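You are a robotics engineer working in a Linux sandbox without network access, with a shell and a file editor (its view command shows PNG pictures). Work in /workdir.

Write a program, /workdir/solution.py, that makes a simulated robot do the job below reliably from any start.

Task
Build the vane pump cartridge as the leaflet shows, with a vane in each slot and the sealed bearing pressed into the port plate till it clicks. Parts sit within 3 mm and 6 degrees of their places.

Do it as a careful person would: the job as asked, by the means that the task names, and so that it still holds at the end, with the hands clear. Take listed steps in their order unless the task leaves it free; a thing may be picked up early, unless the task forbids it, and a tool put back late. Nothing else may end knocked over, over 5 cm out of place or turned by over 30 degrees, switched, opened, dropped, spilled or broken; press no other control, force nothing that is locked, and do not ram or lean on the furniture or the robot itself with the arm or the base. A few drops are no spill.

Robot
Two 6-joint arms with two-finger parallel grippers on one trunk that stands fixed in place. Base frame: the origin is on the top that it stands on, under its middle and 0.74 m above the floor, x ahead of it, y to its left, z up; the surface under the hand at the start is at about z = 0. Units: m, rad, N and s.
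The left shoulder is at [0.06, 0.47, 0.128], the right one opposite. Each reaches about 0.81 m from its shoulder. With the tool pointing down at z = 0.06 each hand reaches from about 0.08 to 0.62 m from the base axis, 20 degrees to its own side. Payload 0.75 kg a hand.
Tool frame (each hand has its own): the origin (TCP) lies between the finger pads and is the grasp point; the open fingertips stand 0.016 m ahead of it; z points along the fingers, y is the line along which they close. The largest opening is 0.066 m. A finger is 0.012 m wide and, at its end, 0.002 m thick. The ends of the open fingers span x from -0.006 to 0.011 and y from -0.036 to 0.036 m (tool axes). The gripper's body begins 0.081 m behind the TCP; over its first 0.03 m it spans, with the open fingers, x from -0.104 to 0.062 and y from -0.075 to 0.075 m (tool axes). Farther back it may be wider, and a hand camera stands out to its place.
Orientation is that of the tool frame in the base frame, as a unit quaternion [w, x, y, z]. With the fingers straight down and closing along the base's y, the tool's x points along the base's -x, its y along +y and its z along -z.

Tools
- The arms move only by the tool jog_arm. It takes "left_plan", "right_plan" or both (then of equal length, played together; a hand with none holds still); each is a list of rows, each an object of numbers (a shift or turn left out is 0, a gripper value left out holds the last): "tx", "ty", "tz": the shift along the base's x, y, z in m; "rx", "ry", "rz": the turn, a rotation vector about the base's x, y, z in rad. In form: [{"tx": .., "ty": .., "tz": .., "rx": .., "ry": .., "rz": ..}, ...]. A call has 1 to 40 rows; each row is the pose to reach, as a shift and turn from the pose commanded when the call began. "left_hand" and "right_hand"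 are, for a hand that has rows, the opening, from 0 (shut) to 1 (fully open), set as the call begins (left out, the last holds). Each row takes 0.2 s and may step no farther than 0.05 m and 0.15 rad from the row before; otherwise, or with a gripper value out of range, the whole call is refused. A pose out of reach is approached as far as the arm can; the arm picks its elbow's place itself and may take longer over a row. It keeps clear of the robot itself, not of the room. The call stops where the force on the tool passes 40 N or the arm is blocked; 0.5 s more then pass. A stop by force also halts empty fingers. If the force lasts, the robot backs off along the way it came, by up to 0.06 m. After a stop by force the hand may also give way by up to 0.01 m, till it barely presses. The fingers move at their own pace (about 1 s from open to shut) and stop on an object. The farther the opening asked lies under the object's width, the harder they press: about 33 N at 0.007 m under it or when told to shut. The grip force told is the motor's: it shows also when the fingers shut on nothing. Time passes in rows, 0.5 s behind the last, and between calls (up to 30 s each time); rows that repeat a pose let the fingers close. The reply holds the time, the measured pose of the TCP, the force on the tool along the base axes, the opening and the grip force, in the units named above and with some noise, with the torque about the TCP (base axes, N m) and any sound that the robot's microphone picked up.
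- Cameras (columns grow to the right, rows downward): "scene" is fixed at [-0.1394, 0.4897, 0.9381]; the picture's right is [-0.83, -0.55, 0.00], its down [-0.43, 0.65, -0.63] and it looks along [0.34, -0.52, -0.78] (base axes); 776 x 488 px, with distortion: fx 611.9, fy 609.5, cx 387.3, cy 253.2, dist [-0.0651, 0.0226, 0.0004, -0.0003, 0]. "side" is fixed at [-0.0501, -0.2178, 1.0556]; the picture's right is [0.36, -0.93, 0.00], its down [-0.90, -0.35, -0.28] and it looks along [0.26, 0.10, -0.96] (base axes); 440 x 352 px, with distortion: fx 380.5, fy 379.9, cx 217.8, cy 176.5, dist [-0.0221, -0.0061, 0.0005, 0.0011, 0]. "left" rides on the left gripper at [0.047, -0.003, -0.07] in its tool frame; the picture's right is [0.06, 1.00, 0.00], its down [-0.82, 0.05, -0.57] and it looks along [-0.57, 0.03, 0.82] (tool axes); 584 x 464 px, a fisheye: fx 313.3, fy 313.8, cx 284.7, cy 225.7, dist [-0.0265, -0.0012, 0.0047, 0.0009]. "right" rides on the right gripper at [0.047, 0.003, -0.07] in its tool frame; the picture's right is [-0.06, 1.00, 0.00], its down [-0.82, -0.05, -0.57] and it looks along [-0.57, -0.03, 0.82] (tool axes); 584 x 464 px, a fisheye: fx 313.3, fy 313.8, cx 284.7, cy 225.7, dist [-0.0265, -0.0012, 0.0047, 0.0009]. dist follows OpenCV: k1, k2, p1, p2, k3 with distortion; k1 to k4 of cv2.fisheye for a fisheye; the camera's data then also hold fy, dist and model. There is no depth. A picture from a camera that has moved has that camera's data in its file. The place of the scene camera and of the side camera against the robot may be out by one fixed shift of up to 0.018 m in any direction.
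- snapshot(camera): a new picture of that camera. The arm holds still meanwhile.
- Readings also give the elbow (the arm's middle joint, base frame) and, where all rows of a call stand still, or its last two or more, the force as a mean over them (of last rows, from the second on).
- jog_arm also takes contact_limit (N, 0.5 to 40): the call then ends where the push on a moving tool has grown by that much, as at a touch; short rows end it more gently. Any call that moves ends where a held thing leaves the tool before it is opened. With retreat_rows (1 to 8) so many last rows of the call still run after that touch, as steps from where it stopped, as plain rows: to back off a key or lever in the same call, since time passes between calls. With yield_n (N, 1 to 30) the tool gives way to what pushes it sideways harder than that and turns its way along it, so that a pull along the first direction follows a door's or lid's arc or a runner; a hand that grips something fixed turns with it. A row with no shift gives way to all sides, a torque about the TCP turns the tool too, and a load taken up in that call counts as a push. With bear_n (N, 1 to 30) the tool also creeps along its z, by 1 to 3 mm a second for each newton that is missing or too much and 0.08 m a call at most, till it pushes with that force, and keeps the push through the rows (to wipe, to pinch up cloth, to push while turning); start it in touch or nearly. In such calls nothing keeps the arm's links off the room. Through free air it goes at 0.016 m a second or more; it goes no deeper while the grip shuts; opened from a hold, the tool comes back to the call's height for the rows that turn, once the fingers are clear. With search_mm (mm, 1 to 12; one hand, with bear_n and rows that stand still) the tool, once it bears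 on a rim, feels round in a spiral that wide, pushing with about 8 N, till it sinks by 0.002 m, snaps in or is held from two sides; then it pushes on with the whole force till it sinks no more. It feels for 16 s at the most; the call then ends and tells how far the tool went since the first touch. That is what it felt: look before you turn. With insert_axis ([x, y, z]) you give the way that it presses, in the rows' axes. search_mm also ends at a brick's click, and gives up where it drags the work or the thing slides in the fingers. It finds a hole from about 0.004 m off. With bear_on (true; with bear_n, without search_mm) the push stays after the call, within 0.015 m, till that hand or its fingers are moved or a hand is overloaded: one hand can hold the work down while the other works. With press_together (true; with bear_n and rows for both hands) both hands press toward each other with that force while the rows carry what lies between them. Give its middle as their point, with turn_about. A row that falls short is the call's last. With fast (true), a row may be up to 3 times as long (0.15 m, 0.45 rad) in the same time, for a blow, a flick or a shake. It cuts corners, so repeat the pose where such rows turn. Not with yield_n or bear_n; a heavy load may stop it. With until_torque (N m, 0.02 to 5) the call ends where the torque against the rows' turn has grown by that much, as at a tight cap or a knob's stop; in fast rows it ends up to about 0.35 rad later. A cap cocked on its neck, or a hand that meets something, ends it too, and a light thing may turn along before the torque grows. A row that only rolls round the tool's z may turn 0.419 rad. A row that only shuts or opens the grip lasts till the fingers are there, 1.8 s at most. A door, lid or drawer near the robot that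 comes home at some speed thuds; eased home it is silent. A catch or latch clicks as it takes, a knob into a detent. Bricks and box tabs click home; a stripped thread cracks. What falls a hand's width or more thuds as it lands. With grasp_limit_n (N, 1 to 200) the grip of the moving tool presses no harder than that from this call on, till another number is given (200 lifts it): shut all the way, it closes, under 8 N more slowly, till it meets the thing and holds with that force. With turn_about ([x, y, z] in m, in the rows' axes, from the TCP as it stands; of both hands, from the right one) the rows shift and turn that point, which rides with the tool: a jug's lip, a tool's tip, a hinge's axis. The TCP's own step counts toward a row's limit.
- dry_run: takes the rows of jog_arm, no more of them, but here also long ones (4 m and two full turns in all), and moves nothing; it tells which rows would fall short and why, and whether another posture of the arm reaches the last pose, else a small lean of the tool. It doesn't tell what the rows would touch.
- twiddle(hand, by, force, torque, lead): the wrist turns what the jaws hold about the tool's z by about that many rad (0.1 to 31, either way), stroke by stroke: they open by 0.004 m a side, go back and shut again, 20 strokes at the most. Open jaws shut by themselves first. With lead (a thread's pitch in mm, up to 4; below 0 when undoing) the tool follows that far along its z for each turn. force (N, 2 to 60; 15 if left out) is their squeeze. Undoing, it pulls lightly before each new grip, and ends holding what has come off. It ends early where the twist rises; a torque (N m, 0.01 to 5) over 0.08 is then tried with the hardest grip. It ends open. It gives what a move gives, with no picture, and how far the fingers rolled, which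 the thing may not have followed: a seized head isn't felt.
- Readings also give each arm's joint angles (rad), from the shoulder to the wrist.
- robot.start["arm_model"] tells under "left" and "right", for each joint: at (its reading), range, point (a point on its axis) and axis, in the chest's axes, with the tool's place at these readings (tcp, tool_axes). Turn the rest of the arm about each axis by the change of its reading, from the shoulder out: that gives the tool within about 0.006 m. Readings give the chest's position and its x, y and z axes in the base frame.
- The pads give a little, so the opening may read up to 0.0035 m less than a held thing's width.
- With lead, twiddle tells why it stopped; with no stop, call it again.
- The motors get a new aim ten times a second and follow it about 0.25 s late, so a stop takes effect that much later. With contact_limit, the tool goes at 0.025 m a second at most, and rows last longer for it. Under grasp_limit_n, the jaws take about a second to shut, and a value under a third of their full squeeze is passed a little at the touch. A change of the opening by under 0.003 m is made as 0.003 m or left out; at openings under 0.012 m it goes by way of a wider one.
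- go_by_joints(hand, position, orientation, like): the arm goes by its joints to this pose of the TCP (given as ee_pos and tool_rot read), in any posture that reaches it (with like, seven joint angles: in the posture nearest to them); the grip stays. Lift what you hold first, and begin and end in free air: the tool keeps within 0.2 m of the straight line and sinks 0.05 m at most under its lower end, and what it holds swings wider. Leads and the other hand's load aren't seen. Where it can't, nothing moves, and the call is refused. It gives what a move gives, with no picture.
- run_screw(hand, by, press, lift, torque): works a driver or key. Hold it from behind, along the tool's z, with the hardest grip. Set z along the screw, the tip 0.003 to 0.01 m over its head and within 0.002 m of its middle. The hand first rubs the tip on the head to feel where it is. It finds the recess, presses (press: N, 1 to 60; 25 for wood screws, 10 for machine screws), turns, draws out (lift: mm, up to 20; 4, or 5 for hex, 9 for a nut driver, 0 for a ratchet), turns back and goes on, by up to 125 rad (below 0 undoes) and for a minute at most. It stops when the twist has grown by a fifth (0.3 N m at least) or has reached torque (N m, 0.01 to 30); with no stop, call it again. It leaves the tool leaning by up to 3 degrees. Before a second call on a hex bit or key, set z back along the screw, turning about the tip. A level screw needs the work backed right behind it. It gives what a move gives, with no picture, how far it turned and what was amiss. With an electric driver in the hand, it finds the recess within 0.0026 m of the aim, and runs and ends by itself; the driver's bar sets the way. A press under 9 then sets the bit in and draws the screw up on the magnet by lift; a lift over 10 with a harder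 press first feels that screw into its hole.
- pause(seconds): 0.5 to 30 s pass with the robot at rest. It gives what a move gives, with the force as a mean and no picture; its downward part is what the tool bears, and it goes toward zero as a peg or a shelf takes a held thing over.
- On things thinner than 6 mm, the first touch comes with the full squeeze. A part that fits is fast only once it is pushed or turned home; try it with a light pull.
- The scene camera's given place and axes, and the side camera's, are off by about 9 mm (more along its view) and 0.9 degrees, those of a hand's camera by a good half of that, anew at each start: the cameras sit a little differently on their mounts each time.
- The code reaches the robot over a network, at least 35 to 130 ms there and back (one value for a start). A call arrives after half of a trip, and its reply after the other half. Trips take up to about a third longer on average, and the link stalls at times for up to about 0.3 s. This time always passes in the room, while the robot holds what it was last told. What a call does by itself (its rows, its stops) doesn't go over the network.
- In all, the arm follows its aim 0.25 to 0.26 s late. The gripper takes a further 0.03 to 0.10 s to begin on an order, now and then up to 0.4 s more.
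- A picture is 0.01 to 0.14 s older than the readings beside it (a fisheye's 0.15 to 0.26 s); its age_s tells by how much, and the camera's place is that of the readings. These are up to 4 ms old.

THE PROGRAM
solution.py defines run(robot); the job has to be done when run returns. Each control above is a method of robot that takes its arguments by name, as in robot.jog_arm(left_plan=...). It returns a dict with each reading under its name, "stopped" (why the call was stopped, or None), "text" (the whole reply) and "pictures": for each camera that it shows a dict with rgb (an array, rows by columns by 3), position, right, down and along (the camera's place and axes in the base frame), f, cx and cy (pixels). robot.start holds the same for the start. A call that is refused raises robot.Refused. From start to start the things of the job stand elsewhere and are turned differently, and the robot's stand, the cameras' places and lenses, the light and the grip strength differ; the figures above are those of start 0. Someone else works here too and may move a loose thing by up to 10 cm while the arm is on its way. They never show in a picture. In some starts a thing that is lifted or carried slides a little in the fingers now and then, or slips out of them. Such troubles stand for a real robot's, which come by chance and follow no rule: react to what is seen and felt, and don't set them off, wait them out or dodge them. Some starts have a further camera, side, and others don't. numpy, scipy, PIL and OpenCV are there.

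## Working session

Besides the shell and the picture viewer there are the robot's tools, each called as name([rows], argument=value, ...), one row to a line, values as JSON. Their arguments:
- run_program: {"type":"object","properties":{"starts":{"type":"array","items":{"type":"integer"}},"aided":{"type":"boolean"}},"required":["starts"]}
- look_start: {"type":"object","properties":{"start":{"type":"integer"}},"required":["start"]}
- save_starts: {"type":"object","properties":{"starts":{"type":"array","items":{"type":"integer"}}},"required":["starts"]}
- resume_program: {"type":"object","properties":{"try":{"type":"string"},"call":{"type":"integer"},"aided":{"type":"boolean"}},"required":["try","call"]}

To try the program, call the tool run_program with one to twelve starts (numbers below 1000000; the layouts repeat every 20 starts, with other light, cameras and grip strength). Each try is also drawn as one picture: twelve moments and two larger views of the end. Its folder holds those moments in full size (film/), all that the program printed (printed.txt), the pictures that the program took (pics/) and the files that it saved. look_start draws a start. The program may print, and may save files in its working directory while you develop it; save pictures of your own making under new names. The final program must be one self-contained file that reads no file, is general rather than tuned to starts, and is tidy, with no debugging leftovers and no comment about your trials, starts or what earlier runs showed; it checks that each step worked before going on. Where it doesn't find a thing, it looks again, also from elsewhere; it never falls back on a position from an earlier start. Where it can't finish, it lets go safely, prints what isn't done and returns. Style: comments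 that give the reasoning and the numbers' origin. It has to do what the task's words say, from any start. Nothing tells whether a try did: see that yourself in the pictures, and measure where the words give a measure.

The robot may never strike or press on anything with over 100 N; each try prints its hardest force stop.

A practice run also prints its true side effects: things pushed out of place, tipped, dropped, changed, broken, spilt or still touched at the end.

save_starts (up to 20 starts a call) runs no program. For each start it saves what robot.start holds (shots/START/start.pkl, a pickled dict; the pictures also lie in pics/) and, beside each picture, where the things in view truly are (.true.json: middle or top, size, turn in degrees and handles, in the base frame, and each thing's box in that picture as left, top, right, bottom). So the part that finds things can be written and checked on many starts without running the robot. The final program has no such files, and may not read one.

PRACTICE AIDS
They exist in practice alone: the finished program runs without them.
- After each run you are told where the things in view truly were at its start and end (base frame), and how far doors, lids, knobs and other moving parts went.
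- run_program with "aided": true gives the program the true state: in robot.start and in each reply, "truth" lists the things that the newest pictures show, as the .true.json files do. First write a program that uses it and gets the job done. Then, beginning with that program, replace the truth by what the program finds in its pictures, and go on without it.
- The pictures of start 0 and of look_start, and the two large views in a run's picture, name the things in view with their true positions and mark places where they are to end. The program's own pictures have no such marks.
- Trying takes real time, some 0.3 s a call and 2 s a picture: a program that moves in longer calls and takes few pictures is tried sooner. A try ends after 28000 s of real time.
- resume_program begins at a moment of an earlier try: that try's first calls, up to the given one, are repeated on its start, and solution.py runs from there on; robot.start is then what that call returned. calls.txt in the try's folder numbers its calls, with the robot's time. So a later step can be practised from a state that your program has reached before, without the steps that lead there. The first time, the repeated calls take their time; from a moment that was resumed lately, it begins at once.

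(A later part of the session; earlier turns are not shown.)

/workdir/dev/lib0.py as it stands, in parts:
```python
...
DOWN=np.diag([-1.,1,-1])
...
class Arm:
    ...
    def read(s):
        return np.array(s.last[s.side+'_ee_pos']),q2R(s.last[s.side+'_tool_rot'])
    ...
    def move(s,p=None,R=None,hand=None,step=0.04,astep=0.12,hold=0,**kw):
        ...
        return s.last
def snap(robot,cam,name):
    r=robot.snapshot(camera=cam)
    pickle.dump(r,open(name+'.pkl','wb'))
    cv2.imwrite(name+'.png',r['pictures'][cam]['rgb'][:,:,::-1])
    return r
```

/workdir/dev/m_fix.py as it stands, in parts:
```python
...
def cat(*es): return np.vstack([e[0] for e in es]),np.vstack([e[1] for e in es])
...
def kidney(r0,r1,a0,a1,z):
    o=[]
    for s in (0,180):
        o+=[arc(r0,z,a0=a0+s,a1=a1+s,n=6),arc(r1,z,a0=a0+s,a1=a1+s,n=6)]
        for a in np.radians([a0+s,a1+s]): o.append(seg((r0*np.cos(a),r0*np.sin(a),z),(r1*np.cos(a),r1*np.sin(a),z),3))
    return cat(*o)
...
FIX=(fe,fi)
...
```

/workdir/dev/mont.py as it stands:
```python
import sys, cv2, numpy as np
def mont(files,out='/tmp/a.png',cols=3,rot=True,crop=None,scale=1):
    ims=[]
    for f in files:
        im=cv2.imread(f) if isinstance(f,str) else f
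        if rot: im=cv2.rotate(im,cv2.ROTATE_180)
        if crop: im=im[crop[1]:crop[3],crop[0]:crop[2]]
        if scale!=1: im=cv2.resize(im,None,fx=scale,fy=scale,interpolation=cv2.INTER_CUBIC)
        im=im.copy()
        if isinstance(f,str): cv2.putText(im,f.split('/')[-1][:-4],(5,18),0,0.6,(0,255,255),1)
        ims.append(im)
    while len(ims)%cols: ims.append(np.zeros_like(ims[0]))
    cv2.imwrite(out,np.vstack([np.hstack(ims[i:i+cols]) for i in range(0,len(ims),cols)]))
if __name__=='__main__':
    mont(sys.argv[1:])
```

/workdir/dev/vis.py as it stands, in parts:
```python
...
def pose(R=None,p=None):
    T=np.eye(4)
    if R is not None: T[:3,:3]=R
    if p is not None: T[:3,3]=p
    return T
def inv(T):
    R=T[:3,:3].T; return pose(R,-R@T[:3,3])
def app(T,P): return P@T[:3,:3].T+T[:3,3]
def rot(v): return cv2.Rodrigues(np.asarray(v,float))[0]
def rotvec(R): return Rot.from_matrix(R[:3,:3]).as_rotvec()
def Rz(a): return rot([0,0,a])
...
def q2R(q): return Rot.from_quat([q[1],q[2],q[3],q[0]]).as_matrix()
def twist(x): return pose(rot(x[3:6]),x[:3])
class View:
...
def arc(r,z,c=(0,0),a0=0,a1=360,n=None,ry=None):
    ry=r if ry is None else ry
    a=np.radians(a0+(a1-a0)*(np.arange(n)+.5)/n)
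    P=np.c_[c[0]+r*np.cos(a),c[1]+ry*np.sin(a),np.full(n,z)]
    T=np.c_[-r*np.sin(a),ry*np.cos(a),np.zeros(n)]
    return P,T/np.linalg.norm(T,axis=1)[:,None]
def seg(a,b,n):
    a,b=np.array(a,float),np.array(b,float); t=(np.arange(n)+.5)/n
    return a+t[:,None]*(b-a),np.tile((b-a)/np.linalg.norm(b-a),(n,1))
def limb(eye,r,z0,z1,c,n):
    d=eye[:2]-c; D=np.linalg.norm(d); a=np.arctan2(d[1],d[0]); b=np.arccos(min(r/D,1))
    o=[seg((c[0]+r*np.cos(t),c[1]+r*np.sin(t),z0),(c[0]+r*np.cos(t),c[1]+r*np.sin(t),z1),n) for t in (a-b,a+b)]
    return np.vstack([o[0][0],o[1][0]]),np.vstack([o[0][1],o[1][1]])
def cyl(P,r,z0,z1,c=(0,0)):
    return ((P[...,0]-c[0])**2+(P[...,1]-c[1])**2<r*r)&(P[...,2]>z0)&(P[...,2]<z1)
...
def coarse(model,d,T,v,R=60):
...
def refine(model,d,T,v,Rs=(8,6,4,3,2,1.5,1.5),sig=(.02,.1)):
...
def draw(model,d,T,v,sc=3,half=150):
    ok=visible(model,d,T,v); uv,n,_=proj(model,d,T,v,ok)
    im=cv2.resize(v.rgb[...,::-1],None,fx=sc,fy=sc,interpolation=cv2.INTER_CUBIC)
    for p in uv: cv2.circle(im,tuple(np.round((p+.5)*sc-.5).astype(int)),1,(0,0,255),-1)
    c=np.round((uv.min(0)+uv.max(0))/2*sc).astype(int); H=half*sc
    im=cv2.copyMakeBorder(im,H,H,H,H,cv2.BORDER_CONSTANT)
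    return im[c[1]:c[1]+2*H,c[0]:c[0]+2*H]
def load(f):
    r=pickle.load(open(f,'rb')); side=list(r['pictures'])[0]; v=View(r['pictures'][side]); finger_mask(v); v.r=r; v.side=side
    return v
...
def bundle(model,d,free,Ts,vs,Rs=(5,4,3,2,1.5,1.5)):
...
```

```bash
cd /workdir/dev && cat > kin.py <<'EOF'
from vis import *
np.set_printoptions(suppress=True,precision=3,linewidth=170)
def chain(side,q):
    sg=1 if side=='right' else -1
    P=np.array([[0,0,0],[0,0,0],[.05955,0,.3],[.05955,0,.5],[.05955,0,.6],[.05955,0,.7]])+[.06,-.47*sg,.128]
    A=np.array([[0,0,sg],[0,1,0],[0,1,0],[0,0,sg],[0,1,0],[0,0,sg]],float)
    T=np.eye(4); Ps=[];As=[]
    for p,a,t in zip(P,A,q):
        Ps.append(app(T,p)); As.append(T[:3,:3]@a); R=rot(a*t); T=T@pose(R,p-R@p)
    return T@pose(None,P[-1]+[0,0,.0998]),np.array(Ps),np.array(As)
def ik(side,Tt,q):
    q=np.array(q,float)
    for _ in range(60):
        T,P,A=chain(side,q); e=np.r_[Tt[:3,3]-T[:3,3],.3*rotvec(Tt@inv(T))]
        J=np.c_[np.cross(A,T[:3,3]-P),.3*A].T
        d=np.linalg.solve(J.T@J+1e-5*np.eye(6),J.T@e); q+=d*min(1,.3/(abs(d).max()+1e-9))
    return q
def grav(side,q):
    T,P,A=chain(side,q)
    pts=[(P[1]+P[2])/2,(P[2]+P[4])/2,(P[4]+T[:3,3])/2]; m=[.8,.8,.9]; first=[1,3,5]
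    return np.array([sum(mm*9.81*np.cross(c-P[j],[0,0,-1])@A[j] for c,mm,f in zip(pts,m,first) if j<=f) for j in range(6)])
EOF
cat > t5.py <<'EOF'
from m_fix import *
from kin import *
D,TT=pickle.load(open('fix2.pk','rb'))
s=pickle.load(open('../shots/0/start.pkl','rb'))
data={}
for side,files,Ts in (('right',[f'fixR{i}' for i in range(13)],TT[:13]),('left',[f'fixL{i}' for i in range(10)],TT[13:])):
    M=inv(pose(q2R(s[side+'_tool_rot']),s[side+'_ee_pos']))@View(s['pictures'][side]).T
    q0=np.delete(s[side+'_joint angles'],2); print(chain(side,q0)[0][:3,3],s[side+'_ee_pos'])
    o=[]
    for f,T in zip(files,Ts):
        v=load(f'../runs/003_start0/{f}.pkl'); q=ik(side,v.T@inv(M),[1.1,.3,1.3,0,1.5,0]); W=v.T@T
        print(f,W[:3,3]*1e3,np.degrees(rotvec(W)),q,grav(side,q)); o.append((q,T))
    data[side]=(M,o)
for flex in (0,1):
  def f(x,pr=False):
    F=pose(Rz(x[2]),[x[0],x[1],0]); o=[]
    for k,side in enumerate(data):
        y=x[3+18*k:21+18*k]; M,ob=data[side]
        for q,T in ob:
            W=chain(side,q+y[:6]+flex*y[12:18]*grav(side,q))[0]@M@twist(y[6:12])@T
            E=inv(F@pose(None,[0,0,.046]))@W@pose(None,[0,0,.046]); o+=list(E[:3,3]/.0005)+list(rotvec(E)/.004)
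            if pr: print(side,E[:3,3]*1e3,np.degrees(rotvec(E)))
        o+=list(y[:6]/.03)+list(y[6:9]/.005)+list(y[9:12]/.01)+list(y[12:]/np.array([.01,.01,.01,.03,.03,.03]))
    return np.array(o)
  r=least_squares(f,np.r_[.24,0,0,np.zeros(36)]); f(r.x,True); print(r.cost,r.x[:3])
  for k in range(2):
    y=r.x[3+18*k:21+18*k]; print(np.degrees(y[:6]),y[6:9]*1e3,np.degrees(y[9:12]),np.degrees(y[12:]))
EOF
python3 t5.py
```

```text
[ 0.333 -0.367  0.279] [0.3338, -0.3672, 0.2792]
fixR0 [235.335   0.063  -7.351] [ 0.477  3.066 -2.008] [ 1.207  0.543  1.185 -0.011  1.427  1.204] [ 0.     8.011  3.768  0.009 -0.011  0.   ]
fixR1 [242.519  -0.249  -4.832] [ 0.3    2.778 -2.389] [ 1.19   0.527  1.236 -0.003  1.401  0.586] [ 0.     7.904  3.737  0.002 -0.019 -0.   ]
fixR2 [239.181   5.547  -3.948] [ 0.387  2.916 -1.264] [ 1.161  0.512  1.255  0.004  1.396 -0.039] [ 0.     7.832  3.732 -0.003 -0.02  -0.   ]
fixR3 [233.895  11.032  -3.512] [ 0.516  2.184 -1.563] [ 1.13   0.509  1.235  0.014  1.413 -0.671] [ 0.     7.84   3.755 -0.012 -0.014  0.   ]
fixR4 [245.225   8.428   1.38 ] [ 2.557  2.554 -3.718] [ 1.129  0.116  1.977  0.074  0.568 -0.122] [ 0.     5.658  3.722 -0.03   0.405 -0.   ]
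fixR5 [250.994  -3.813  -2.504] [ 0.981  1.609 -4.086] [ 1.423  0.174  1.957 -0.698  0.707  1.289] [ 0.     5.855  3.574  0.312  0.13  -0.   ]
fixR6 [244.414 -11.441  -4.515] [ 0.48   1.97  -4.516] [ 1.478  0.459  1.457 -0.545  1.241  1.655] [ 0.     7.467  3.627  0.407 -0.053  0.   ]
fixR7 [233.937  -9.755  -3.833] [ 1.781  4.589 -3.681] [ 1.215  0.601  1.08  -0.018  1.48   1.805] [ 0.     8.292  3.785  0.016 -0.017 -0.   ]
fixR8 [227.447 -11.797  -3.972] [ 1.123  2.96  -2.301] [ 1.201  0.668  0.963 -0.012  1.543  2.388] [ 0.     8.581  3.791  0.011 -0.028 -0.   ]
fixR9 [230.483  -6.801  -3.665] [ 1.883  3.59  -1.086] [1.008 0.517 1.282 0.377 1.297 1.717] [ 0.     7.902  3.78  -0.305  0.023  0.   ]
fixR10 [225.58   -7.386   1.78 ] [ 0.898  2.302 -1.087] [1.014 0.492 1.029 0.366 1.555 1.829] [ 0.     7.879  3.875 -0.315  0.056  0.   ]
fixR11 [235.74   -9.901  -7.709] [-0.256  2.211  0.022] [ 1.281  0.494  0.99  -0.012  1.668  1.29 ] [ 0.     7.812  3.802  0.011 -0.009 -0.   ]
fixR12 [238.202   3.69   -6.732] [ 0.615  2.583 -0.927] [1.187 0.337 1.256 0.001 1.566 0.186] [ 0.     7.01   3.81  -0.001 -0.015 -0.   ]
[0.396 0.47  0.272] [0.3954, 0.4702, 0.2715]
fixL0 [242.509 -11.622  -9.015] [-0.424  0.444  3.943] [ 1.205  0.539  1.183 -0.013  1.44   1.204] [ 0.     7.989  3.765  0.011 -0.018 -0.   ]
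fixL1 [239.865 -11.613  -6.597] [-0.325  0.17   3.405] [ 1.197  0.522  1.235 -0.013  1.406  0.601] [ 0.     7.886  3.739  0.011 -0.02   0.   ]
fixL2 [234.844 -12.648  -6.523] [0.103 0.215 3.332] [ 1.164  0.508  1.26  -0.004  1.395 -0.035] [ 0.     7.81   3.733  0.004 -0.019 -0.   ]
fixL3 [229.663 -11.617  -7.043] [ 0.226 -0.277  3.581] [ 1.131  0.507  1.246  0.01   1.407 -0.666] [ 0.     7.819  3.747 -0.009 -0.016  0.   ]
fixL4 [235.562 -13.683   0.573] [-1.538  1.969  3.953] [ 1.133  0.115  1.979  0.066  0.564 -0.11 ] [ 0.     5.652  3.725 -0.027  0.409  0.   ]
fixL5 [242.396 -14.159  -0.885] [-3.289  0.1    0.977] [ 1.445  0.34   1.637 -0.551  1.111  1.44 ] [ 0.     6.825  3.608  0.38  -0.006  0.   ]
fixL6 [241.902  -3.763  -6.083] [-1.365  0.995  4.991] [ 1.219  0.602  1.069 -0.027  1.468  1.813] [0.    8.321 3.809 0.024 0.002 0.   ]
fixL7 [240.455   1.416  -6.455] [-1.169 -0.087  4.68 ] [ 1.211  0.672  0.943 -0.035  1.533  2.401] [ 0.     8.624  3.816  0.031 -0.006  0.   ]
fixL8 [238.944  -2.362  -8.645] [-0.082  1.427  3.849] [1.012 0.512 1.282 0.376 1.273 1.731] [ 0.     7.908  3.81  -0.302  0.048  0.   ]
fixL9 [242.644  -6.346  -5.087] [-0.796 -0.097  3.172] [1.278 0.504 0.991 0.002 1.654 1.291] [ 0.     7.868  3.808 -0.002 -0.007  0.   ]
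right [-3.484  6.207 -2.978] [0.074 0.288 0.172]
right [ 1.692 -0.173 -0.167] [-0.142  0.329 -0.135]
right [ 0.663 -0.865  0.265] [-0.334  0.737  0.983]
right [ 0.25   0.225 -0.127] [-0.55   0.109  0.611]
right [-1.3   -1.401  0.497] [ 1.785  0.395 -0.441]
right [-0.812  0.361  0.465] [ 0.761 -0.601 -0.351]
right [-0.246  0.736  0.742] [ 0.431 -0.687 -1.373]
right [ 1.309 -0.047  0.521] [ 1.258  1.552 -1.596]
right [ 0.031 -0.693 -0.16 ] [ 0.292 -0.209 -0.38 ]
right [-0.5   -1.95  -1.365] [0.823 0.608 0.864]
right [-0.841 -1.412  4.059] [-0.118 -0.731  0.066]
right [ 1.266 -1.382 -1.256] [-0.493 -0.674  1.502]
right [ 1.98  -0.805 -1.737] [0.025 0.258 0.844]
left [-0.624 -3.171 -2.627] [0.335 0.303 0.135]
left [ 0.229  0.534 -0.003] [ 0.12   0.046 -0.405]
left [0.268 0.998 0.194] [ 0.253  0.251 -0.48 ]
left [-0.456  0.679 -0.311] [ 0.187  0.017 -0.235]
left [1.6   0.569 0.588] [-0.722  0.192  0.615]
left [-0.406 -2.263  0.035] [-0.795 -0.692 -1.697]
left [-0.294  0.668  0.21 ] [-0.249  0.965  1.226]
left [0.192 1.475 0.048] [0.043 0.212 0.927]
left [-0.801  0.638  0.161] [-0.269  0.524 -0.194]
left [0.284 1.07  1.711] [-0.071 -0.325 -0.658]
615.7363296446146 [ 0.236 -0.002 -0.001]
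[ 0.976  0.249  0.251 -2.843 -0.615 -0.546] [  3.465  -3.386 -12.393] [-0.109  0.462  0.206] [ 0. -0.  0. -0. -0.  0.]
[-0.276  0.462 -1.085  0.02   1.244 -3.79 ] [ 4.917 -5.101 -9.011] [-0.489 -0.087  0.39 ] [0. 0. 0. 0. 0. 0.]
right [-3.481  6.224 -2.827] [0.099 0.255 0.161]
right [ 1.691 -0.157 -0.114] [-0.146  0.306 -0.145]
right [ 0.644 -0.811  0.275] [-0.357  0.711  0.973]
right [ 0.21   0.337 -0.089] [-0.576  0.066  0.602]
right [-1.336 -1.032  0.019] [ 1.701  0.373 -0.425]
right [-0.726  0.308 -0.189] [ 0.652 -0.613 -0.418]
right [-0.349  0.557  0.557] [ 0.393 -0.666 -1.441]
right [ 1.266 -0.057  0.767] [ 1.307  1.504 -1.609]
right [-0.074 -0.735  0.143] [ 0.35  -0.276 -0.395]
right [-0.509 -2.028 -1.394] [0.843 0.507 0.895]
right [-0.606 -1.426  4.219] [-0.071 -0.862  0.069]
right [ 1.268 -1.361 -1.055] [-0.457 -0.708  1.479]
right [ 2.01  -0.704 -1.716] [0.014 0.232 0.826]
left [-0.648 -3.312 -2.468] [0.239 0.225 0.145]
left [0.265 0.379 0.03 ] [ 0.021 -0.026 -0.395]
left [0.367 0.808 0.216] [ 0.142  0.18  -0.477]
left [-0.318  0.421 -0.204] [ 0.061 -0.055 -0.241]
left [ 1.225  0.422 -0.126] [-0.235  0.296  0.551]
left [-0.289 -1.964 -0.775] [-0.789 -0.4   -1.188]
left [-0.42   0.552  0.471] [-0.332  0.915  1.247]
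left [-0.076  1.478  0.197] [-0.043  0.194  0.952]
left [-0.3    0.896  0.072] [-0.178  0.078 -0.512]
left [0.185 1.203 2.252] [-0.203 -0.427 -0.654]
591.4809572394942 [ 0.238 -0.002 -0.003]
[ 0.832  0.507  1.582 -2.891 -0.523 -0.588] [  3.358  -3.507 -11.99 ] [-0.089  0.475  0.211] [-0.    -0.029 -0.392  0.163 -0.024  0.   ]
[-0.407  0.151  2.643  0.003  1.838 -3.982] [ 5.093 -6.995 -6.394] [-0.527 -0.086  0.415] [ 0.     0.046 -1.187  1.378  1.675  0.   ]
```

```bash
cd /workdir && python3 - <<'EOF'
s=open('dev/lib0.py').read()
s=s.replace("""def snap(robot,cam,name):
    r=robot.snapshot(camera=cam)
""","""def snap(robot,cam,name,A=None):
    r=robot.snapshot(camera=cam)
    if A is not None: r={**A.last,**r,'cmd':(A.p.copy(),A.R.copy())}
""")
open('dev/lib0.py','w').write(s)
EOF
cat > dev/e3.py <<'EOF'
def run(robot):
    Rr=Arm(robot,'right')
    R0=Rz(0.6)@DOWN; p0=np.array([0.245,0.0,0.125])
    Rr.move([0.25,-0.1,0.16],R0)
    Rr.move(p0,R0,hold=3)
    i=0
    def shot():
        nonlocal i
        snap(robot,'right',f'h{i}',Rr); i+=1
    shot()
    Rr.last=robot.pause(seconds=2); shot()
    u=np.array([0.185,0.47,0]); u/=np.linalg.norm(u); t=np.cross([0,0,1],u)
    for d in (u,t,np.array([0,0,1.])):
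        for k in (2,4,6,8,10,8,6,4,2,0,-2,-4,0):
            Rr.move(p0+d*k*1e-3,R0,hold=2); shot()
    for d in (u,t,np.array([0,0,1.])):
        for k in (1,2,4,3,2,0,-2,0):
            Rr.move(p0,Rot.from_rotvec(d*np.radians(k)).as_matrix()@R0,hold=2); shot()
    for d in (u,-u,t,-t,np.array([0,0,1.])):
        Rr.move(p0+d*0.04,R0); Rr.move(p0,R0,hold=2); shot()
EOF
cat dev/lib0.py dev/e3.py > solution.py
```

```text
(no output)
```

run_program(starts=[0])

```text
start 0: the program ran to its end; ended at 94 s after 146 calls; force stops 0; side effects: none; picture: runs/004_start0/film.png
truly, at the start (base frame, m): cam ring middle [0.161, 0.188, 0.012], turned 87.0 degrees; slotted rotor middle [0.391, 0.188, 0.036], turned 44.0 degrees; carbon vane middle [0.204, -0.12, 0.016], turned -30.0 degrees; carbon vane middle [0.188, -0.148, 0.016], turned -30.0 degrees; carbon vane middle [0.172, -0.175, 0.016], turned -30.0 degrees; carbon vane middle [0.156, -0.203, 0.016], turned -30.0 degrees; carbon vane middle [0.14, -0.231, 0.016], turned -30.0 degrees; carbon vane middle [0.124, -0.258, 0.016], turned -30.0 degrees; port plate middle [0.358, -0.176, 0.01], turned 64.0 degrees; sealed bearing middle [0.343, -0.375, 0.005], turned -66.0 degrees; rotor block middle [0.27, 0.285, 0.008], turned -90.0 degrees; vane rack middle [0.164, -0.189, 0.006], turned -120.0 degrees; vane sets carton middle [0.68, 0.51, 0.025], turned -94.0 degrees; leaflet middle [0.565, -0.081, 0.133], turned -92.0 degrees
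truly, at the end (base frame, m): cam ring middle [0.161, 0.188, 0.012], turned 87.0 degrees; slotted rotor middle [0.391, 0.188, 0.036], turned 44.0 degrees; carbon vane middle [0.204, -0.12, 0.016], turned -30.0 degrees; carbon vane middle [0.188, -0.148, 0.016], turned -30.0 degrees; carbon vane middle [0.172, -0.175, 0.016], turned -30.0 degrees; carbon vane middle [0.156, -0.203, 0.016], turned -30.0 degrees; carbon vane middle [0.14, -0.231, 0.016], turned -30.0 degrees; carbon vane middle [0.124, -0.258, 0.016], turned -30.0 degrees; port plate middle [0.358, -0.176, 0.01], turned 64.0 degrees; sealed bearing middle [0.343, -0.375, 0.005], turned -66.0 degrees; vane rack middle [0.164, -0.189, 0.006], turned -120.0 degrees; rotor block middle [0.27, 0.285, 0.008], turned -90.0 degrees; leaflet middle [0.565, -0.081, 0.133], turned -92.0 degrees; vane sets carton middle [0.68, 0.51, 0.025], turned -94.0 degrees

right t 72.5 cmd [0.245 0.    0.125] err [ -2.2  -0.5 -11.9] rot [-0.97  0.16  0.42] F [5.2, 14.2, 0.6] w 0.0659 0.1 None []
right t 73.7 cmd [0.245 0.    0.125] err [-3.  -2.6 -4.7] rot [-0.51  0.08  0.28] F [-6.0, -14.6, -2.7] w 0.0659 0.1 None []
right t 75.0 cmd [0.245 0.    0.125] err [-3.4 -2.  -4. ] rot [-0.43  0.22 -0.1 ] F [-4.7, -10.4, -0.7] w 0.0659 0.1 None []
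right t 76.2 cmd [0.245 0.    0.125] err [-2.2 -2.2 -4. ] rot [-0.54 -0.18 -0.01] F [-2.8, -6.8, -0.2] w 0.0659 0.0 None []
right t 77.5 cmd [0.245 0.    0.125] err [-2.7 -1.9 -4. ] rot [-0.4   0.1   0.16] F [-4.7, -8.0, -1.2] w 0.0659 0.0 None []
right t 78.7 cmd [0.245 0.    0.125] err [-3.1 -1.6 -4. ] rot [-0.33  0.25  0.8 ] F [-2.5, -4.2, 0.2] w 0.0659 0.2 None []
right t 79.9 cmd [0.245 0.    0.125] err [-1.8 -1.7 -4. ] rot [-0.33 -0.11  0.56] F [-0.4, -0.8, 0.8] w 0.0659 0.1 None []
right t 81.1 cmd [0.245 0.    0.125] err [-2.2 -1.6 -4.1] rot [-0.25  0.04  0.54] F [-2.9, -7.7, -0.2] w 0.0659 0.0 None []
right t 82.3 cmd [0.245 0.    0.125] err [-1.8 -0.9 -4.9] rot [-0.33 -0.1   0.4 ] F [-1.0, -2.1, 0.3] w 0.0659 0.1 None []
right t 83.5 cmd [0.245 0.    0.125] err [-1.4 -0.2 -4.8] rot [-0.08 -0.14 -0.05] F [-0.8, -0.7, 1.3] w 0.0659 0.1 None []
right t 84.5 cmd [0.2597 0.0372 0.125 ] err [-2.8 -2.8 -5. ] rot [-0.47 -0.03  0.06] F [-7.9, -16.6, -4.1] w 0.0659 0.1 None []
right t 85.6 cmd [0.245 0.    0.125] err [ -0.7   1.3 -11.2] rot [-1.12  0.13  0.17] F [5.9, 16.2, 0.6] w 0.0659 0.1 None []
right t 86.4 cmd [ 0.2303 -0.0372  0.125 ] err [ 0.6  3.  -8.5] rot [-0.87  0.09  0.06] F [4.6, 12.4, 0.5] w 0.0659 0.0 None []
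right t 87.6 cmd [0.245 0.    0.125] err [-2.3 -2.8 -4.1] rot [-0.47 -0.03  0.17] F [-4.4, -11.8, -2.4] w 0.0659 0.0 None []
right t 88.4 cmd [0.2078 0.0147 0.125 ] err [-1.7 -3.3 -3.1] rot [-0.44 -0.14  0.54] F [-4.9, -13.7, -2.3] w 0.0659 0.1 None []
right t 89.6 cmd [0.245 0.    0.125] err [ 0.  -2.  -3.5] rot [-0.44 -0.14 -0.19] F [-2.2, -4.9, -0.2] w 0.0659 0.0 None []
right t 90.4 cmd [ 0.2822 -0.0147  0.125 ] err [-1.  -3.1 -3.8] rot [-0.55 -0.17 -0.3 ] F [-4.2, -8.5, -2.2] w 0.0659 0.1 None []
right t 91.5 cmd [0.245 0.    0.125] err [-0.2 -1.7 -3.4] rot [-0.44 -0.14  0.54] F [-3.0, -7.0, -0.1] w 0.0659 0.1 None []
right t 92.6 cmd [0.245 0.    0.165] err [ -0.4  -2.5 -10.1] rot [-1.01  0.17  0.32] F [-1.9, -7.5, -5.2] w 0.0659 0.1 None []
right t 93.9 cmd [0.245 0.    0.125] err [-0.5 -2.4 -7.1] rot [-0.55 -0.17  0.32] F [3.1, 9.6, 2.5] w 0.0659 0.1 None []
```

```bash
cd /workdir/dev && cat > t6.py <<'EOF'
from m_fix import *
from kin import *
import glob
D,TT=pickle.load(open('fix2.pk','rb'))
s=pickle.load(open('../shots/0/start.pkl','rb')); side='right'
M=inv(pose(q2R(s[side+'_tool_rot']),s[side+'_ee_pos']))@View(s['pictures'][side]).T
u=np.array([0.185,0.47,0]); u/=np.linalg.norm(u); B=np.array([u,np.cross([0,0,1],u),[0,0,1]])
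np.set_printoptions(precision=2)
out=[]
for i in range(len(glob.glob('../runs/004_start0/h*.pkl'))):
    v=load(f'../runs/004_start0/h{i}.pkl')
    if i==0:
        W=pose(rot(np.radians([.3,2.8,-2.4])),[.2425,0,-.005]); T=coarse(FIX,D,inv(v.T)@W,v,30)[0]; T=refine(FIX,D,T,v)[0]; W=v.T@T; T0=v.T@inv(M); q0=np.delete(v.r['right_joint angles'],2)
    T,sc,rms=refine(FIX,D,coarse(FIX,D,inv(v.T)@W,v,20)[0],v)
    true=W@inv(T)@inv(M); rd=v.T@inv(M)
    out.append((v.r['right_joint angles'],rd,true))
    print(i,'cmd',B@(v.r['cmd'][0]-[.245,0,.125])*1e3,'rd',B@(rd[:3,3]-T0[:3,3])*1e3,B@np.degrees(rotvec(rd@inv(T0))),'true-rd',B@(true[:3,3]-rd[:3,3])*1e3,B@np.degrees(rotvec(true@inv(rd))),np.round((np.delete(v.r['right_joint angles'],2)-q0)*1e3).astype(int))
pickle.dump(out,open('hyst.pk','wb'))
EOF
python3 t6.py | sed 's/  */ /g'
```

```text
0 cmd [0. 0. 0.] rd [0. 0. 0.] [0. 0. 0.] true-rd [ 0. -0. -0.] [ 0. 0. -0.] [0 0 0 0 0 0]
1 cmd [0. 0. 0.] rd [0.2 0.17 0.13] [ 0. -0.04 0.01] true-rd [ 0.18 -0.05 -0.04] [-0.01 0.09 0. ] [2 2 0 0 0 0]
2 cmd [ 2. -0. 0.] rd [1.76 0.22 0.27] [ 0.01 -0.11 -0.01] true-rd [-0.12 -0.13 -0.01] [ 0.02 -0.06 -0.08] [ 2 6 -9 0 3 0]
3 cmd [4. 0. 0.] rd [3.63 0.3 0.39] [ 0.02 -0.16 -0. ] true-rd [ 0.24 -0.14 0.02] [-0.03 0.05 -0.05] [ 2 13 -22 0 9 0]
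4 cmd [6. 0. 0.] rd [4.43 0.49 0.61] [ 0. -0.17 0.01] true-rd [ 0.03 -0.33 0.12] [ 0.01 -0.01 -0.07] [ 2 16 -26 0 10 0]
5 cmd [ 8. -0. 0.] rd [ 6.61 0.28 -0.11] [ 0. -0.14 -0.01] true-rd [-0.04 -0.12 0.06] [ 0.04 -0.04 -0.09] [ 2 25 -42 0 16 0]
6 cmd [10. -0. 0.] rd [8.53 0.39 0.29] [ 0. -0.15 0.01] true-rd [ 0.09 -0.31 -0.03] [ 0.07 -0.02 -0.16] [ 2 33 -56 0 23 2]
7 cmd [ 8. -0. 0.] rd [8.99 0.42 0.07] [ 0.01 -0.27 0.01] true-rd [ 0.16 -0.23 0.16] [ 0.02 0.02 -0.16] [ 2 33 -56 0 19 0]
8 cmd [6. 0. 0.] rd [ 7.64 0.46 -3.12] [0. 0.03 0.02] true-rd [-0.09 -0.05 -0.05] [ 0.05 -0.08 -0.17] [ 2 33 -45 0 14 0]
9 cmd [4. 0. 0.] rd [ 5.54 0.53 -7.33] [0.02 0.51 0.03] true-rd [-0.11 0.17 -0.07] [ 0.02 -0.07 -0.08] [ 2 33 -29 0 7 0]
10 cmd [ 2. -0. 0.] rd [ 3.41 0.51 -9.03] [0.02 0.67 0.02] true-rd [-0.02 0.43 -0.13] [-0.04 0.06 0.02] [ 2 28 -14 0 0 0]
11 cmd [0. 0. 0.] rd [ 1.1 0.54 -8.8 ] [0.01 0.62 0.02] true-rd [-0.05 0.4 -0.14] [ 0.05 -0.09 -0.06] [ 2 18 0 0 -5 0]
12 cmd [-2. 0. 0.] rd [-0.65 0.59 -7.9 ] [-0. 0.63 0.03] true-rd [-0.17 0.35 -0.15] [ 0.07 -0.07 -0.06] [ 2 11 11 0 -9 0]
13 cmd [-4. -0. 0.] rd [-2.54 0.51 -8. ] [0.01 0.63 0.04] true-rd [-0.23 0.58 -0.12] [ 0.02 -0.1 -0.01] [ 2 2 25 0 -14 0]
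14 cmd [0. 0. 0.] rd [-1.99 0.78 -5.53] [0.01 0.52 0.02] true-rd [-0.2 0.25 -0.05] [ 0. -0.03 0.02] [ 2 2 18 0 -7 0]
15 cmd [0. 2. 0.] rd [-1.84 0.87 -5.3 ] [ 0.01 0.47 -0.09] true-rd [-0.37 0.23 0.07] [ 0.02 -0.18 -0.01] [ 2 2 16 0 -7 4]
16 cmd [-0. 4. 0.] rd [-1.62 3.19 -4.47] [ 0.01 0.42 -0.1 ] true-rd [-0.03 0.25 -0.47] [-0.04 -0.09 -0.08] [ 7 2 16 0 -7 9]
17 cmd [-0. 6. 0.] rd [-1.04 4.73 -3.59] [-0. 0.3 -0.13] true-rd [0.04 0.23 0. ] [-0.03 -0.03 -0.1 ] [11 2 11 0 -5 13]
18 cmd [0. 8. 0.] rd [-1.07 6.74 -3.28] [-0.01 0.29 -0.13] true-rd [ 0.23 0.38 -0.1 ] [-0.06 -0.11 -0.1 ] [14 2 11 0 -5 16]
19 cmd [-0. 10. 0.] rd [-0.84 8.77 -3.26] [-0. 0.26 -0.1 ] true-rd [0.24 0.53 0. ] [-0.08 -0.09 -0.12] [19 2 11 0 -5 20]
20 cmd [0. 8. 0.] rd [-0.85 8.87 -3.25] [-0.01 0.25 -0.09] true-rd [0.33 0.52 0.06] [-0.07 -0.08 -0.14] [19 2 11 0 -5 20]
21 cmd [-0. 6. 0.] rd [-0.68 8.82 -3.23] [-0. 0.21 -0.09] true-rd [0.29 0.6 0.15] [-0.09 -0.09 -0.13] [19 2 9 0 -5 20]
22 cmd [-0. 4. 0.] rd [-0.74 8.67 -3.12] [0. 0.18 0.13] true-rd [0.27 0.6 0.12] [-0.13 -0.09 -0.07] [18 2 9 0 -5 16]
23 cmd [0. 2. 0.] rd [-0.67 6.87 -3.12] [0.01 0.18 0.14] true-rd [0.26 0.42 0.17] [-0.05 -0.09 -0.13] [14 2 9 0 -5 13]
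24 cmd [0. 0. 0.] rd [-0.56 5.54 -3.02] [0.02 0.18 0.14] true-rd [0.07 0.17 0.1 ] [-0.07 -0.13 -0.09] [12 2 9 0 -5 9]
25 cmd [-0. -2. 0.] rd [-0.41 3.31 -2.8 ] [-0. 0.15 0.16] true-rd [-0.04 0.26 -0.08] [ 0.01 -0.05 -0.1 ] [ 7 2 9 0 -5 4]
26 cmd [ 0. -4. 0.] rd [-0.49 0.8 -2.59] [-0. 0.15 0.15] true-rd [-0.11 0.36 -0.21] [ 0.04 -0.07 -0.06] [ 2 2 9 0 -5 -1]
27 cmd [0. 0. 0.] rd [-0.34 0.74 -2.48] [-0. 0.12 0.14] true-rd [-0.11 0.3 -0.19] [-0.02 -0.01 -0. ] [ 2 2 7 0 -5 -1]
28 cmd [0. 0. 2.] rd [-0.64 0.76 -2.32] [-0. 0.19 0.14] true-rd [-0.02 0.22 -0.22] [ 0.03 -0.03 -0.07] [ 2 2 7 0 -4 0]
29 cmd [0. 0. 4.] rd [-1.2 0.77 -1.36] [0.03 0.39 0.13] true-rd [ 0.1 0.18 -0.01] [-0.02 0.02 -0.05] [2 2 4 0 3 0]
30 cmd [0. 0. 6.] rd [-0.72 0.8 1.69] [0.01 0.33 0.13] true-rd [ 0.09 0.08 -0.08] [-0.05 -0.02 -0.06] [ 2 2 -7 0 12 0]
31 cmd [0. 0. 8.] rd [-1.19 0.8 1.86] [-0. 0.53 0.12] true-rd [-0.03 0.02 0.06] [-0.01 -0.01 -0.07] [ 2 2 -7 0 16 0]
32 cmd [ 0. 0. 10.] rd [-2.05 0.78 2.75] [0.01 0.71 0.12] true-rd [ 0.25 0.02 -0.13] [-0.02 0.01 -0.05] [ 2 2 -9 0 23 0]
33 cmd [0. 0. 8.] rd [-0.95 0.87 3.23] [0.02 0.41 0.13] true-rd [ 0.37 -0. 0.04] [-0.1 0.2 0.03] [ 2 2 -10 0 19 0]
34 cmd [0. 0. 6.] rd [-0.41 0.77 3.04] [0.01 0.25 0.12] true-rd [ 0.06 -0.02 0.27] [ 0.02 -0.06 -0.12] [ 2 2 -10 0 16 0]
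35 cmd [0. 0. 4.] rd [1.22 0.98 3.12] [ 0. -0.19 0.12] true-rd [ 0.09 -0.17 0.08] [-0.02 0.11 -0.03] [ 2 2 -10 0 9 0]
36 cmd [0. 0. 2.] rd [0.32 0.72 0.42] [ 0.02 -0.05 0.13] true-rd [ 0.21 0.25 -0.23] [-0.04 0.03 -0.04] [2 2 0 0 0 0]
37 cmd [0. 0. 0.] rd [ 0.88 0.73 -0.14] [ 0.01 -0.26 0.13] true-rd [0.21 0.24 0.18] [ 0.02 0.02 -0.09] [ 4 2 0 0 -4 0]
38 cmd [ 0. 0. -2.] rd [ 1.09 1.07 -1.8 ] [ 0.01 -0.32 0.06] true-rd [-0.27 0.05 -0.06] [ 0.01 -0.13 -0.07] [ 4 2 7 0 -11 0]
39 cmd [ 0. 0. -4.] rd [ 1.73 0.91 -2.07] [ 0.01 -0.52 0.08] true-rd [-0.17 0.3 -0.05] [-0.01 -0.08 -0.07] [ 4 2 7 0 -16 2]
40 cmd [0. 0. 0.] rd [-0.05 1.11 -2.21] [0.02 0. 0.08] true-rd [-0.05 0.12 0.07] [ 0.01 -0.04 -0.08] [ 4 2 7 0 -7 2]
41 cmd [0. 0. 0.] rd [-0.31 3.6 -1.94] [0.77 0.09 0.13] true-rd [-0.04 0.2 0.05] [-0.04 -0.04 -0.05] [ 4 2 7 12 -4 -1]
42 cmd [0. 0. 0.] rd [-0.16 4.03 -1.8 ] [1.73 0.07 0.05] true-rd [-0.06 0.04 0.02] [-0.03 -0.02 -0.09] [-3 2 5 30 -4 -8]
43 cmd [0. 0. 0.] rd [-1.05 3.5 -1.44] [3.73 0.29 0.09] true-rd [-0.01 -0.22 0.15] [-0.05 0.01 -0.09] [-17 2 5 65 2 -28]
44 cmd [0. 0. 0.] rd [-0.16 1.18 -1.35] [3.11 0.1 0.15] true-rd [-0.31 -0.17 -0.04] [-0. 0.09 -0.04] [-17 2 5 54 -2 -28]
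45 cmd [0. 0. 0.] rd [-0.33 -0.92 -1.6 ] [2.11 0.11 0.06] true-rd [-0.28 -0.27 0.03] [ 0.04 -0.03 -0.08] [-16 2 5 37 -2 -21]
46 cmd [0. 0. 0.] rd [-0.32 -1.18 -1.5 ] [-0.11 0.08 0.01] true-rd [ 0.22 -0.18 -0.24] [0.06 0.12 0.1 ] [-2 2 5 -3 -4 -1]
47 cmd [0. 0. 0.] rd [ 0.51 -1.33 -1.65] [-1.82 -0.13 -0.08] true-rd [0. 0.11 0.01] [ 0. -0.05 -0.02] [ 11 2 5 -33 -7 14]
48 cmd [0. 0. 0.] rd [ 0.91 2.73 -1.68] [-0.58 -0.19 -0.15] true-rd [-0.19 0.32 0.1 ] [-0.04 -0.11 -0.05] [ 11 2 5 -10 -7 14]
49 cmd [0. 0. 0.] rd [-1.56 3.73 0.5 ] [-0.25 1. -0.07] true-rd [0.12 0.31 0.14] [-0.03 -0.04 -0.15] [ 11 7 -12 -5 24 13]
50 cmd [0. 0. 0.] rd [-0.79 3.91 0.76] [-0.21 1.69 0.02] true-rd [0.14 0.09 0.28] [ 0.02 -0.13 -0.16] [ 11 19 -35 -3 45 9]
51 cmd [0. 0. 0.] rd [-1.15 4.26 0.44] [-0.13 3.72 0.16] true-rd [ 0.8 -0.07 0.45] [ 0.08 -0.08 -0.22] [ 11 51 -84 -3 101 6]
52 cmd [0. 0. 0.] rd [ 1.71 3.97 -3.87] [-0.1 2.83 0.31] true-rd [0.37 0.31 0.21] [ 0.03 -0.16 -0.18] [ 11 51 -70 -3 71 4]
53 cmd [0. 0. 0.] rd [ 1.71 3.79 -8.5 ] [-0.11 2.54 0.47] true-rd [0.03 0.47 0.37] [ 0.01 -0.07 -0.1 ] [ 9 47 -49 -2 49 0]
54 cmd [0. 0. 0.] rd [ 1.25 3.65 -7.93] [-0.1 0.6 0.46] true-rd [-0.07 0.46 0. ] [ 0.01 -0.1 -0.11] [ 9 18 -2 -2 -4 0]
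55 cmd [0. 0. 0.] rd [ 0.7 3.44 -6.76] [-0.06 -1.54 0.45] true-rd [-0.09 0.64 -0.09] [-0.08 -0.04 0.01] [ 9 -14 49 -2 -60 0]
56 cmd [0. 0. 0.] rd [-1.17 3.45 0.81] [-0.08 -0.1 0.42] true-rd [-0.07 0.2 0.01] [-0.04 -0.01 -0.06] [ 9 -7 11 -2 -4 0]
57 cmd [0. 0. 0.] rd [-0.98 4.05 1.29] [ 0.12 -0.08 1.03] true-rd [ 0.05 -0.03 0.11] [ 0.01 -0.04 -0.09] [ 9 -5 5 2 0 -10]
58 cmd [0. 0. 0.] rd [-0.66 2.71 1.28] [-0.19 -0.13 2.01] true-rd [-0.1 0.04 0.16] [-0.05 0.08 -0.03] [ 9 -5 5 -5 -2 -28]
59 cmd [0. 0. 0.] rd [-0.52 3.2 1.29] [ 0.02 -0.15 4.2 ] true-rd [-0.46 -0.1 0.1 ] [-0.07 0.09 0. ] [ 9 -5 5 -2 -2 -66]
60 cmd [0. 0. 0.] rd [-0.51 3.78 1.2 ] [ 0.19 -0.15 3.83] true-rd [-0.3 -0.13 0.21] [-0.06 0.09 -0.01] [ 7 -3 5 2 -2 -61]
61 cmd [0. 0. 0.] rd [0.15 2.75 1.19] [-0.15 -0.33 2.63] true-rd [-0.29 -0.17 0.12] [-0.05 0.08 -0.08] [ 7 -3 5 -3 -4 -38]
62 cmd [0. 0. 0.] rd [0.09 3.13 1.2 ] [-0.02 -0.3 0.58] true-rd [ 0.21 0.1 -0.09] [-0.02 -0.06 -0.1 ] [ 7 -3 5 -2 -4 -3]
63 cmd [0. 0. 0.] rd [0.21 2.87 0.4 ] [-0.09 -0.23 -1.5 ] true-rd [0.95 0.39 0.11] [-0.06 -0.1 -0. ] [ 7 -1 4 -2 -5 34]
64 cmd [0. 0. 0.] rd [1.48 2.77 0.31] [-0.12 -0.55 0.03] true-rd [-0.02 0.15 0.19] [-0.03 -0.17 -0.09] [ 7 -1 4 -3 -9 7]
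65 cmd [0. 0. 0.] rd [ 3.37 2.47 -5.98] [-0.13 0.55 0.17] true-rd [-0.09 0.6 0.06] [-0.03 -0.14 -0.1 ] [ 7 25 -19 -3 7 4]
66 cmd [0. 0. 0.] rd [-0.98 2.74 1.11] [-0.16 -0.21 0.18] true-rd [-0.14 0.02 0.16] [-0.03 -0.09 -0.1 ] [ 7 -7 11 -3 -5 4]
67 cmd [0. 0. 0.] rd [0.48 0.94 1.73] [-0.26 -0.15 -0.1 ] true-rd [0.11 0.22 0.17] [-0.04 -0.01 -0.08] [ 5 0 -3 -5 3 7]
68 cmd [0. 0. 0.] rd [0.64 1.42 2.14] [-0.22 -0.2 0.54] true-rd [ 0.08 -0.18 -0.13] [-0.02 0.02 -0.02] [ 5 0 -3 -5 3 -5]
69 cmd [0. 0. 0.] rd [-0.06 1.27 -1.64] [-0.21 -0.08 0.43] true-rd [-0.16 0.13 -0.24] [ 0.02 -0.09 -0.11] [ 5 0 9 -5 -9 -3]
```

```bash
cd /workdir/dev && cat > m_parts.py <<'EOF'
from m_fix import *
def Zr(e,a):
    R=Rz(a); return e[0]@R.T,e[1]@R.T
def ring_e(d,eye):
    return dict(top=arc(d['r'],24,n=120),foot=arc(d['rf'],d['zf'],n=80),bore=arc(d['a'],24,n=100,ry=d['b']),borel=arc(d['a'],d['zf'],n=60,ry=d['b']),
        holes=cat(*[arc(d['rh'],24,(s*d['xp'],0),n=16) for s in(1,-1)]),side=limb(eye,42,2,22,np.zeros(2),10))
def ring_i(d,P): return cyl(P,41.5,.3,23.6)&((P[...,0]/(d['a']+.4))**2+(P[...,1]/(d['b']+.4))**2>1)
RING=(ring_e,ring_i); DR=dict(r=41.7,rf=42,zf=0.3,a=28.5,b=33,rh=4,xp=35.5)
def port_e(d,eye):
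    z=d['z']
    return dict(top=arc(42,z,n=120),foot=arc(42,d['zf'],n=80),holes=cat(*[arc(d['rh'],z,(s*d['xp'],0),n=16) for s in(1,-1)]),
       ports=kidney(d['k0'],d['k1'],d['a0'],d['a1'],z),bo=arc(d['bo'],18.5,n=60),bi=arc(d['bi'],d['zi'],n=50),bf=arc(d['bf'],z,n=50),
       floor=arc(d['fr'],d['fz'],n=40),hole=arc(d['hr'],d['fz'],n=24),side=limb(eye,d['bf'],z+1,18,np.zeros(2),8))
def port_i(d,P): return cyl(P,41.6,.3,d['z']-.3)|(cyl(P,d['bf']-.4,1,18.6)&~cyl(P,d['bi']+.3,d['fz']-.3,20))
PORT=(port_e,port_i); DP=dict(z=5,zf=0,rh=4,xp=35.5,k0=22.4,k1=28.8,a0=-65.8,a1=-34.2,bo=18,bi=15,zi=19,bf=17.5,fr=14.3,fz=13,hr=6.6)
def rotor_e(d,eye):
    z=d['z1']; g=np.degrees(np.arcsin(d['w']/27))+1; x=np.sqrt(27**2-d['w']**2); six=np.radians(np.arange(0,360,60))
    return dict(top=cat(*[arc(27,z,a0=k+g,a1=k+60-g,n=12) for k in range(0,360,60)]),
       low=cat(*[arc(27,d['z0'],a0=k+g,a1=k+60-g,n=10) for k in range(0,360,60)]),
       slots=cat(*[Zr(seg((d['ri']+1,s*d['w'],z),(x-1,s*d['w'],z),8),a) for a in six for s in(1,-1)]),
       ends=cat(*[Zr(seg((d['ri'],-2,z),(d['ri'],2,z),3),a) for a in six]),
       vert=cat(*[Zr(seg((x,s*d['wv'],d['z0']+1),(x,s*d['wv'],z-1),8),a) for a in six for s in(1,-1)]),
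       side=limb(eye,27,d['z0']+1,z-1,np.zeros(2),10),shaft=limb(eye,d['rs'],z+1,70,np.zeros(2),20),tip=arc(d['rt'],d['zt'],n=20))
def rotor_i(d,P): return cyl(P,26.4,d['z0']+.3,d['z1']-.3)|cyl(P,5.6,0,71)
ROTOR=(rotor_e,rotor_i); DO=dict(z0=12,z1=36,w=3,wv=3,ri=13,rs=6,rt=5,zt=72)
def bear_e(d,eye):
    return dict(out=arc(14,d['zo'],n=50),foot=arc(14,d['zf'],n=40),s1=arc(d['s1'],10,n=50),s0=arc(d['s0'],10,n=40),bore=arc(d['rb'],10,n=30),side=limb(eye,14,1,9,np.zeros(2),6))
def bear_i(d,P): return cyl(P,13.6,.3,9.4)
BEAR=(bear_e,bear_i); DB=dict(zo=9.6,zf=.3,s1=12.3,s0=8.6,rb=6.3)
def rect(a,b,z,na,nb,c=(0,0),m=0):
    x,y=c
    return cat(seg((x-a+m,y+b,z),(x+a-m,y+b,z),na),seg((x-a+m,y-b,z),(x+a-m,y-b,z),na),seg((x+a,y-b+m,z),(x+a,y+b-m,z),nb),seg((x-a,y-b+m,z),(x-a,y+b-m,z),nb))
def rack_e(d,eye):
    X=(np.arange(6)-2.5)*32
    return dict(top=rect(d['l'],d['w'],12,100,20),foot=rect(d['l'],d['w'],0,60,12),
      vt=cat(*[rect(d['t'],d['v'],d['z'],3,8,(x,0),.8) for x in X]),sl=cat(*[rect(d['st'],d['sv'],12,3,8,(x,0),.5) for x in X]),
      vv=cat(*[seg((x+a*d['t'],b*d['v'],13),(x+a*d['t'],b*d['v'],27),8) for x in X for a in(1,-1) for b in (1,-1)]))
def rack_i(d,P):
    A=abs(P); xx=abs((A[...,0]%32)-16)
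    return ((A[...,0]<d['l']-.3)&(A[...,1]<d['w']-.3)&(P[...,2]<11.7))|((A[...,0]<90)&(xx<d['t']-.2)&(A[...,1]<d['v']-.2)&(P[...,2]<d['z']-.3))
RACK=(rack_e,rack_i); DK=dict(l=100,w=20,t=2.4,v=7,z=28,st=3,sv=7.6)
def seedfit(M,d,v,W,yaws=(0,),R=70):
    best=None
    for y in yaws:
      for sc in (1,.93,1.07):
        T=inv(v.T)@W@pose(Rz(np.radians(y))); T[:3,3]*=sc; T=coarse(M,d,T,v,R)[0]; o=refine(M,d,T,v,(8,6,5,4,3,2,1.5),sig=(.01,.04))
        if best is None or o[1]>best[1]: best=o
    return best[0]
if __name__=='__main__':
    ims=[]; out={}
    for nm,M,d,n,p,yaw,yaws,show in (('ring',RING,DR,4,(.161,.188),-3,(0,),(1,3)),('port',PORT,DP,6,(.358,-.176),-26,(0,),(0,3,4)),('rot',ROTOR,DO,5,(.391,.188),44,(0,20,40),(1,3,4)),('bear',BEAR,DB,3,(.343,-.375),0,(0,),(1,2)),('vane',RACK,DK,6,(.164,-.189),-120,(0,),(1,4))):
        vs=[load(f'../runs/003_start0/{nm}{i}.pkl') for i in range(n)]
        Ts=[seedfit(M,d,v,pose(Rz(np.radians(yaw)),[*p,0]),yaws) for v in vs]
        d,Ts=bundle(M,d,list(d),Ts,vs,(3,3,2,2,1.5,1.5)); out[nm]=(d,Ts)
        print([np.round(np.degrees(rotvec(v.T@T)),1) for v,T in zip(vs,Ts)])
        ims+=[draw(M,d,Ts[i],vs[i],4,60 if nm in('rot','bear') else 110) for i in show]
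    pickle.dump(out,open('parts.pk','wb'))
    mont([cv2.resize(i,(470,470),interpolation=cv2.INTER_AREA) for i in ims],cols=4)
EOF
python3 m_parts.py
```

```text
{'r': 42.1, 'rf': 43.35, 'zf': 0.23, 'a': 29.06, 'b': 32.81, 'rh': 3.56, 'xp': 35.6}
bore:234,0.70,0.32 borel:92,0.25,0.43 foot:92,0.18,0.51 holes:112,0.48,0.53 side:52,0.47,0.47 top:455,0.60,0.28
[array([-0.8, -0.9,  1.2]), array([ 1.9, -0.7,  1.4]), array([-0.6, -0.8,  1.5]), array([-0.1,  1.9,  1.4])]
{'z': 6.38, 'zf': 1.13, 'rh': 3.31, 'xp': 35.1, 'k0': 22.05, 'k1': 28.9, 'a0': -65.71, 'a1': -33.66, 'bo': 18.03, 'bi': 15.28, 'zi': 19.67, 'bf': 17.72, 'fr': 14.91, 'fz': 13.89, 'hr': 6.58}
bf:136,0.37,0.54 bi:300,0.41,0.42 bo:360,0.53,0.35 floor:158,0.51,0.40 foot:159,0.65,0.33 hole:144,0.46,0.54 holes:180,0.57,0.41 ports:187,0.48,0.46 side:96,0.30,0.51 top:676,0.79,0.24
[array([  1. ,   2.2, -28.7]), array([  1.5,   1.8, -28. ]), array([  3.6,   2.5, -30.4]), array([  0.7,   1.1, -32. ]), array([  0.4,   1.7, -27.8]), array([  0.6,   1.8, -29.4])]
{'z0': 13.32, 'z1': 36.12, 'w': 3.04, 'wv': 2.6, 'ri': 12.46, 'rs': 5.9, 'rt': 4.7, 'zt': 70.6}
ends:78,0.52,0.43 low:115,0.32,0.39 shaft:170,0.36,0.41 side:84,0.38,0.44 slots:446,0.47,0.51 tip:73,0.36,0.38 top:334,0.48,0.38 vert:201,0.53,0.36
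[array([-1.3,  0.3, 47.8]), array([-1.4, -2.7, 47.3]), array([ 0.8, -0. , 47.7]), array([-1.9,  2. , 47.8]), array([-2.7,  1. , 47.3])]
{'zo': 8.84, 'zf': -0.03, 's1': 11.91, 's0': 8.48, 'rb': 6.16}
bore:90,0.91,0.15 foot:55,0.57,0.24 out:150,0.57,0.38 s0:120,0.89,0.16 s1:150,0.84,0.21 side:36,0.57,0.30
[array([1.7, 1.9, 3.3]), array([ 0.5,  0.1, -2.9]), array([ 1.1, -0.2, -3.6])]
{'l': 99.64, 'w': 19.89, 't': 2.03, 'v': 6.87, 'z': 27.45, 'st': 3.34, 'sv': 7.56}
foot:174,0.62,0.33 sl:448,0.75,0.28 top:1204,0.88,0.17 vt:737,0.54,0.38 vv:831,0.53,0.37
[array([  -2.1,    1.6, -123.6]), array([  -3.6,    5.1, -123.4]), array([  -1. ,    1. , -121.9]), array([  -2. ,    1.9, -122.4]), array([  -0.2,    3.4, -122.8]), array([  -4.3,    1.1, -122.7])]
```

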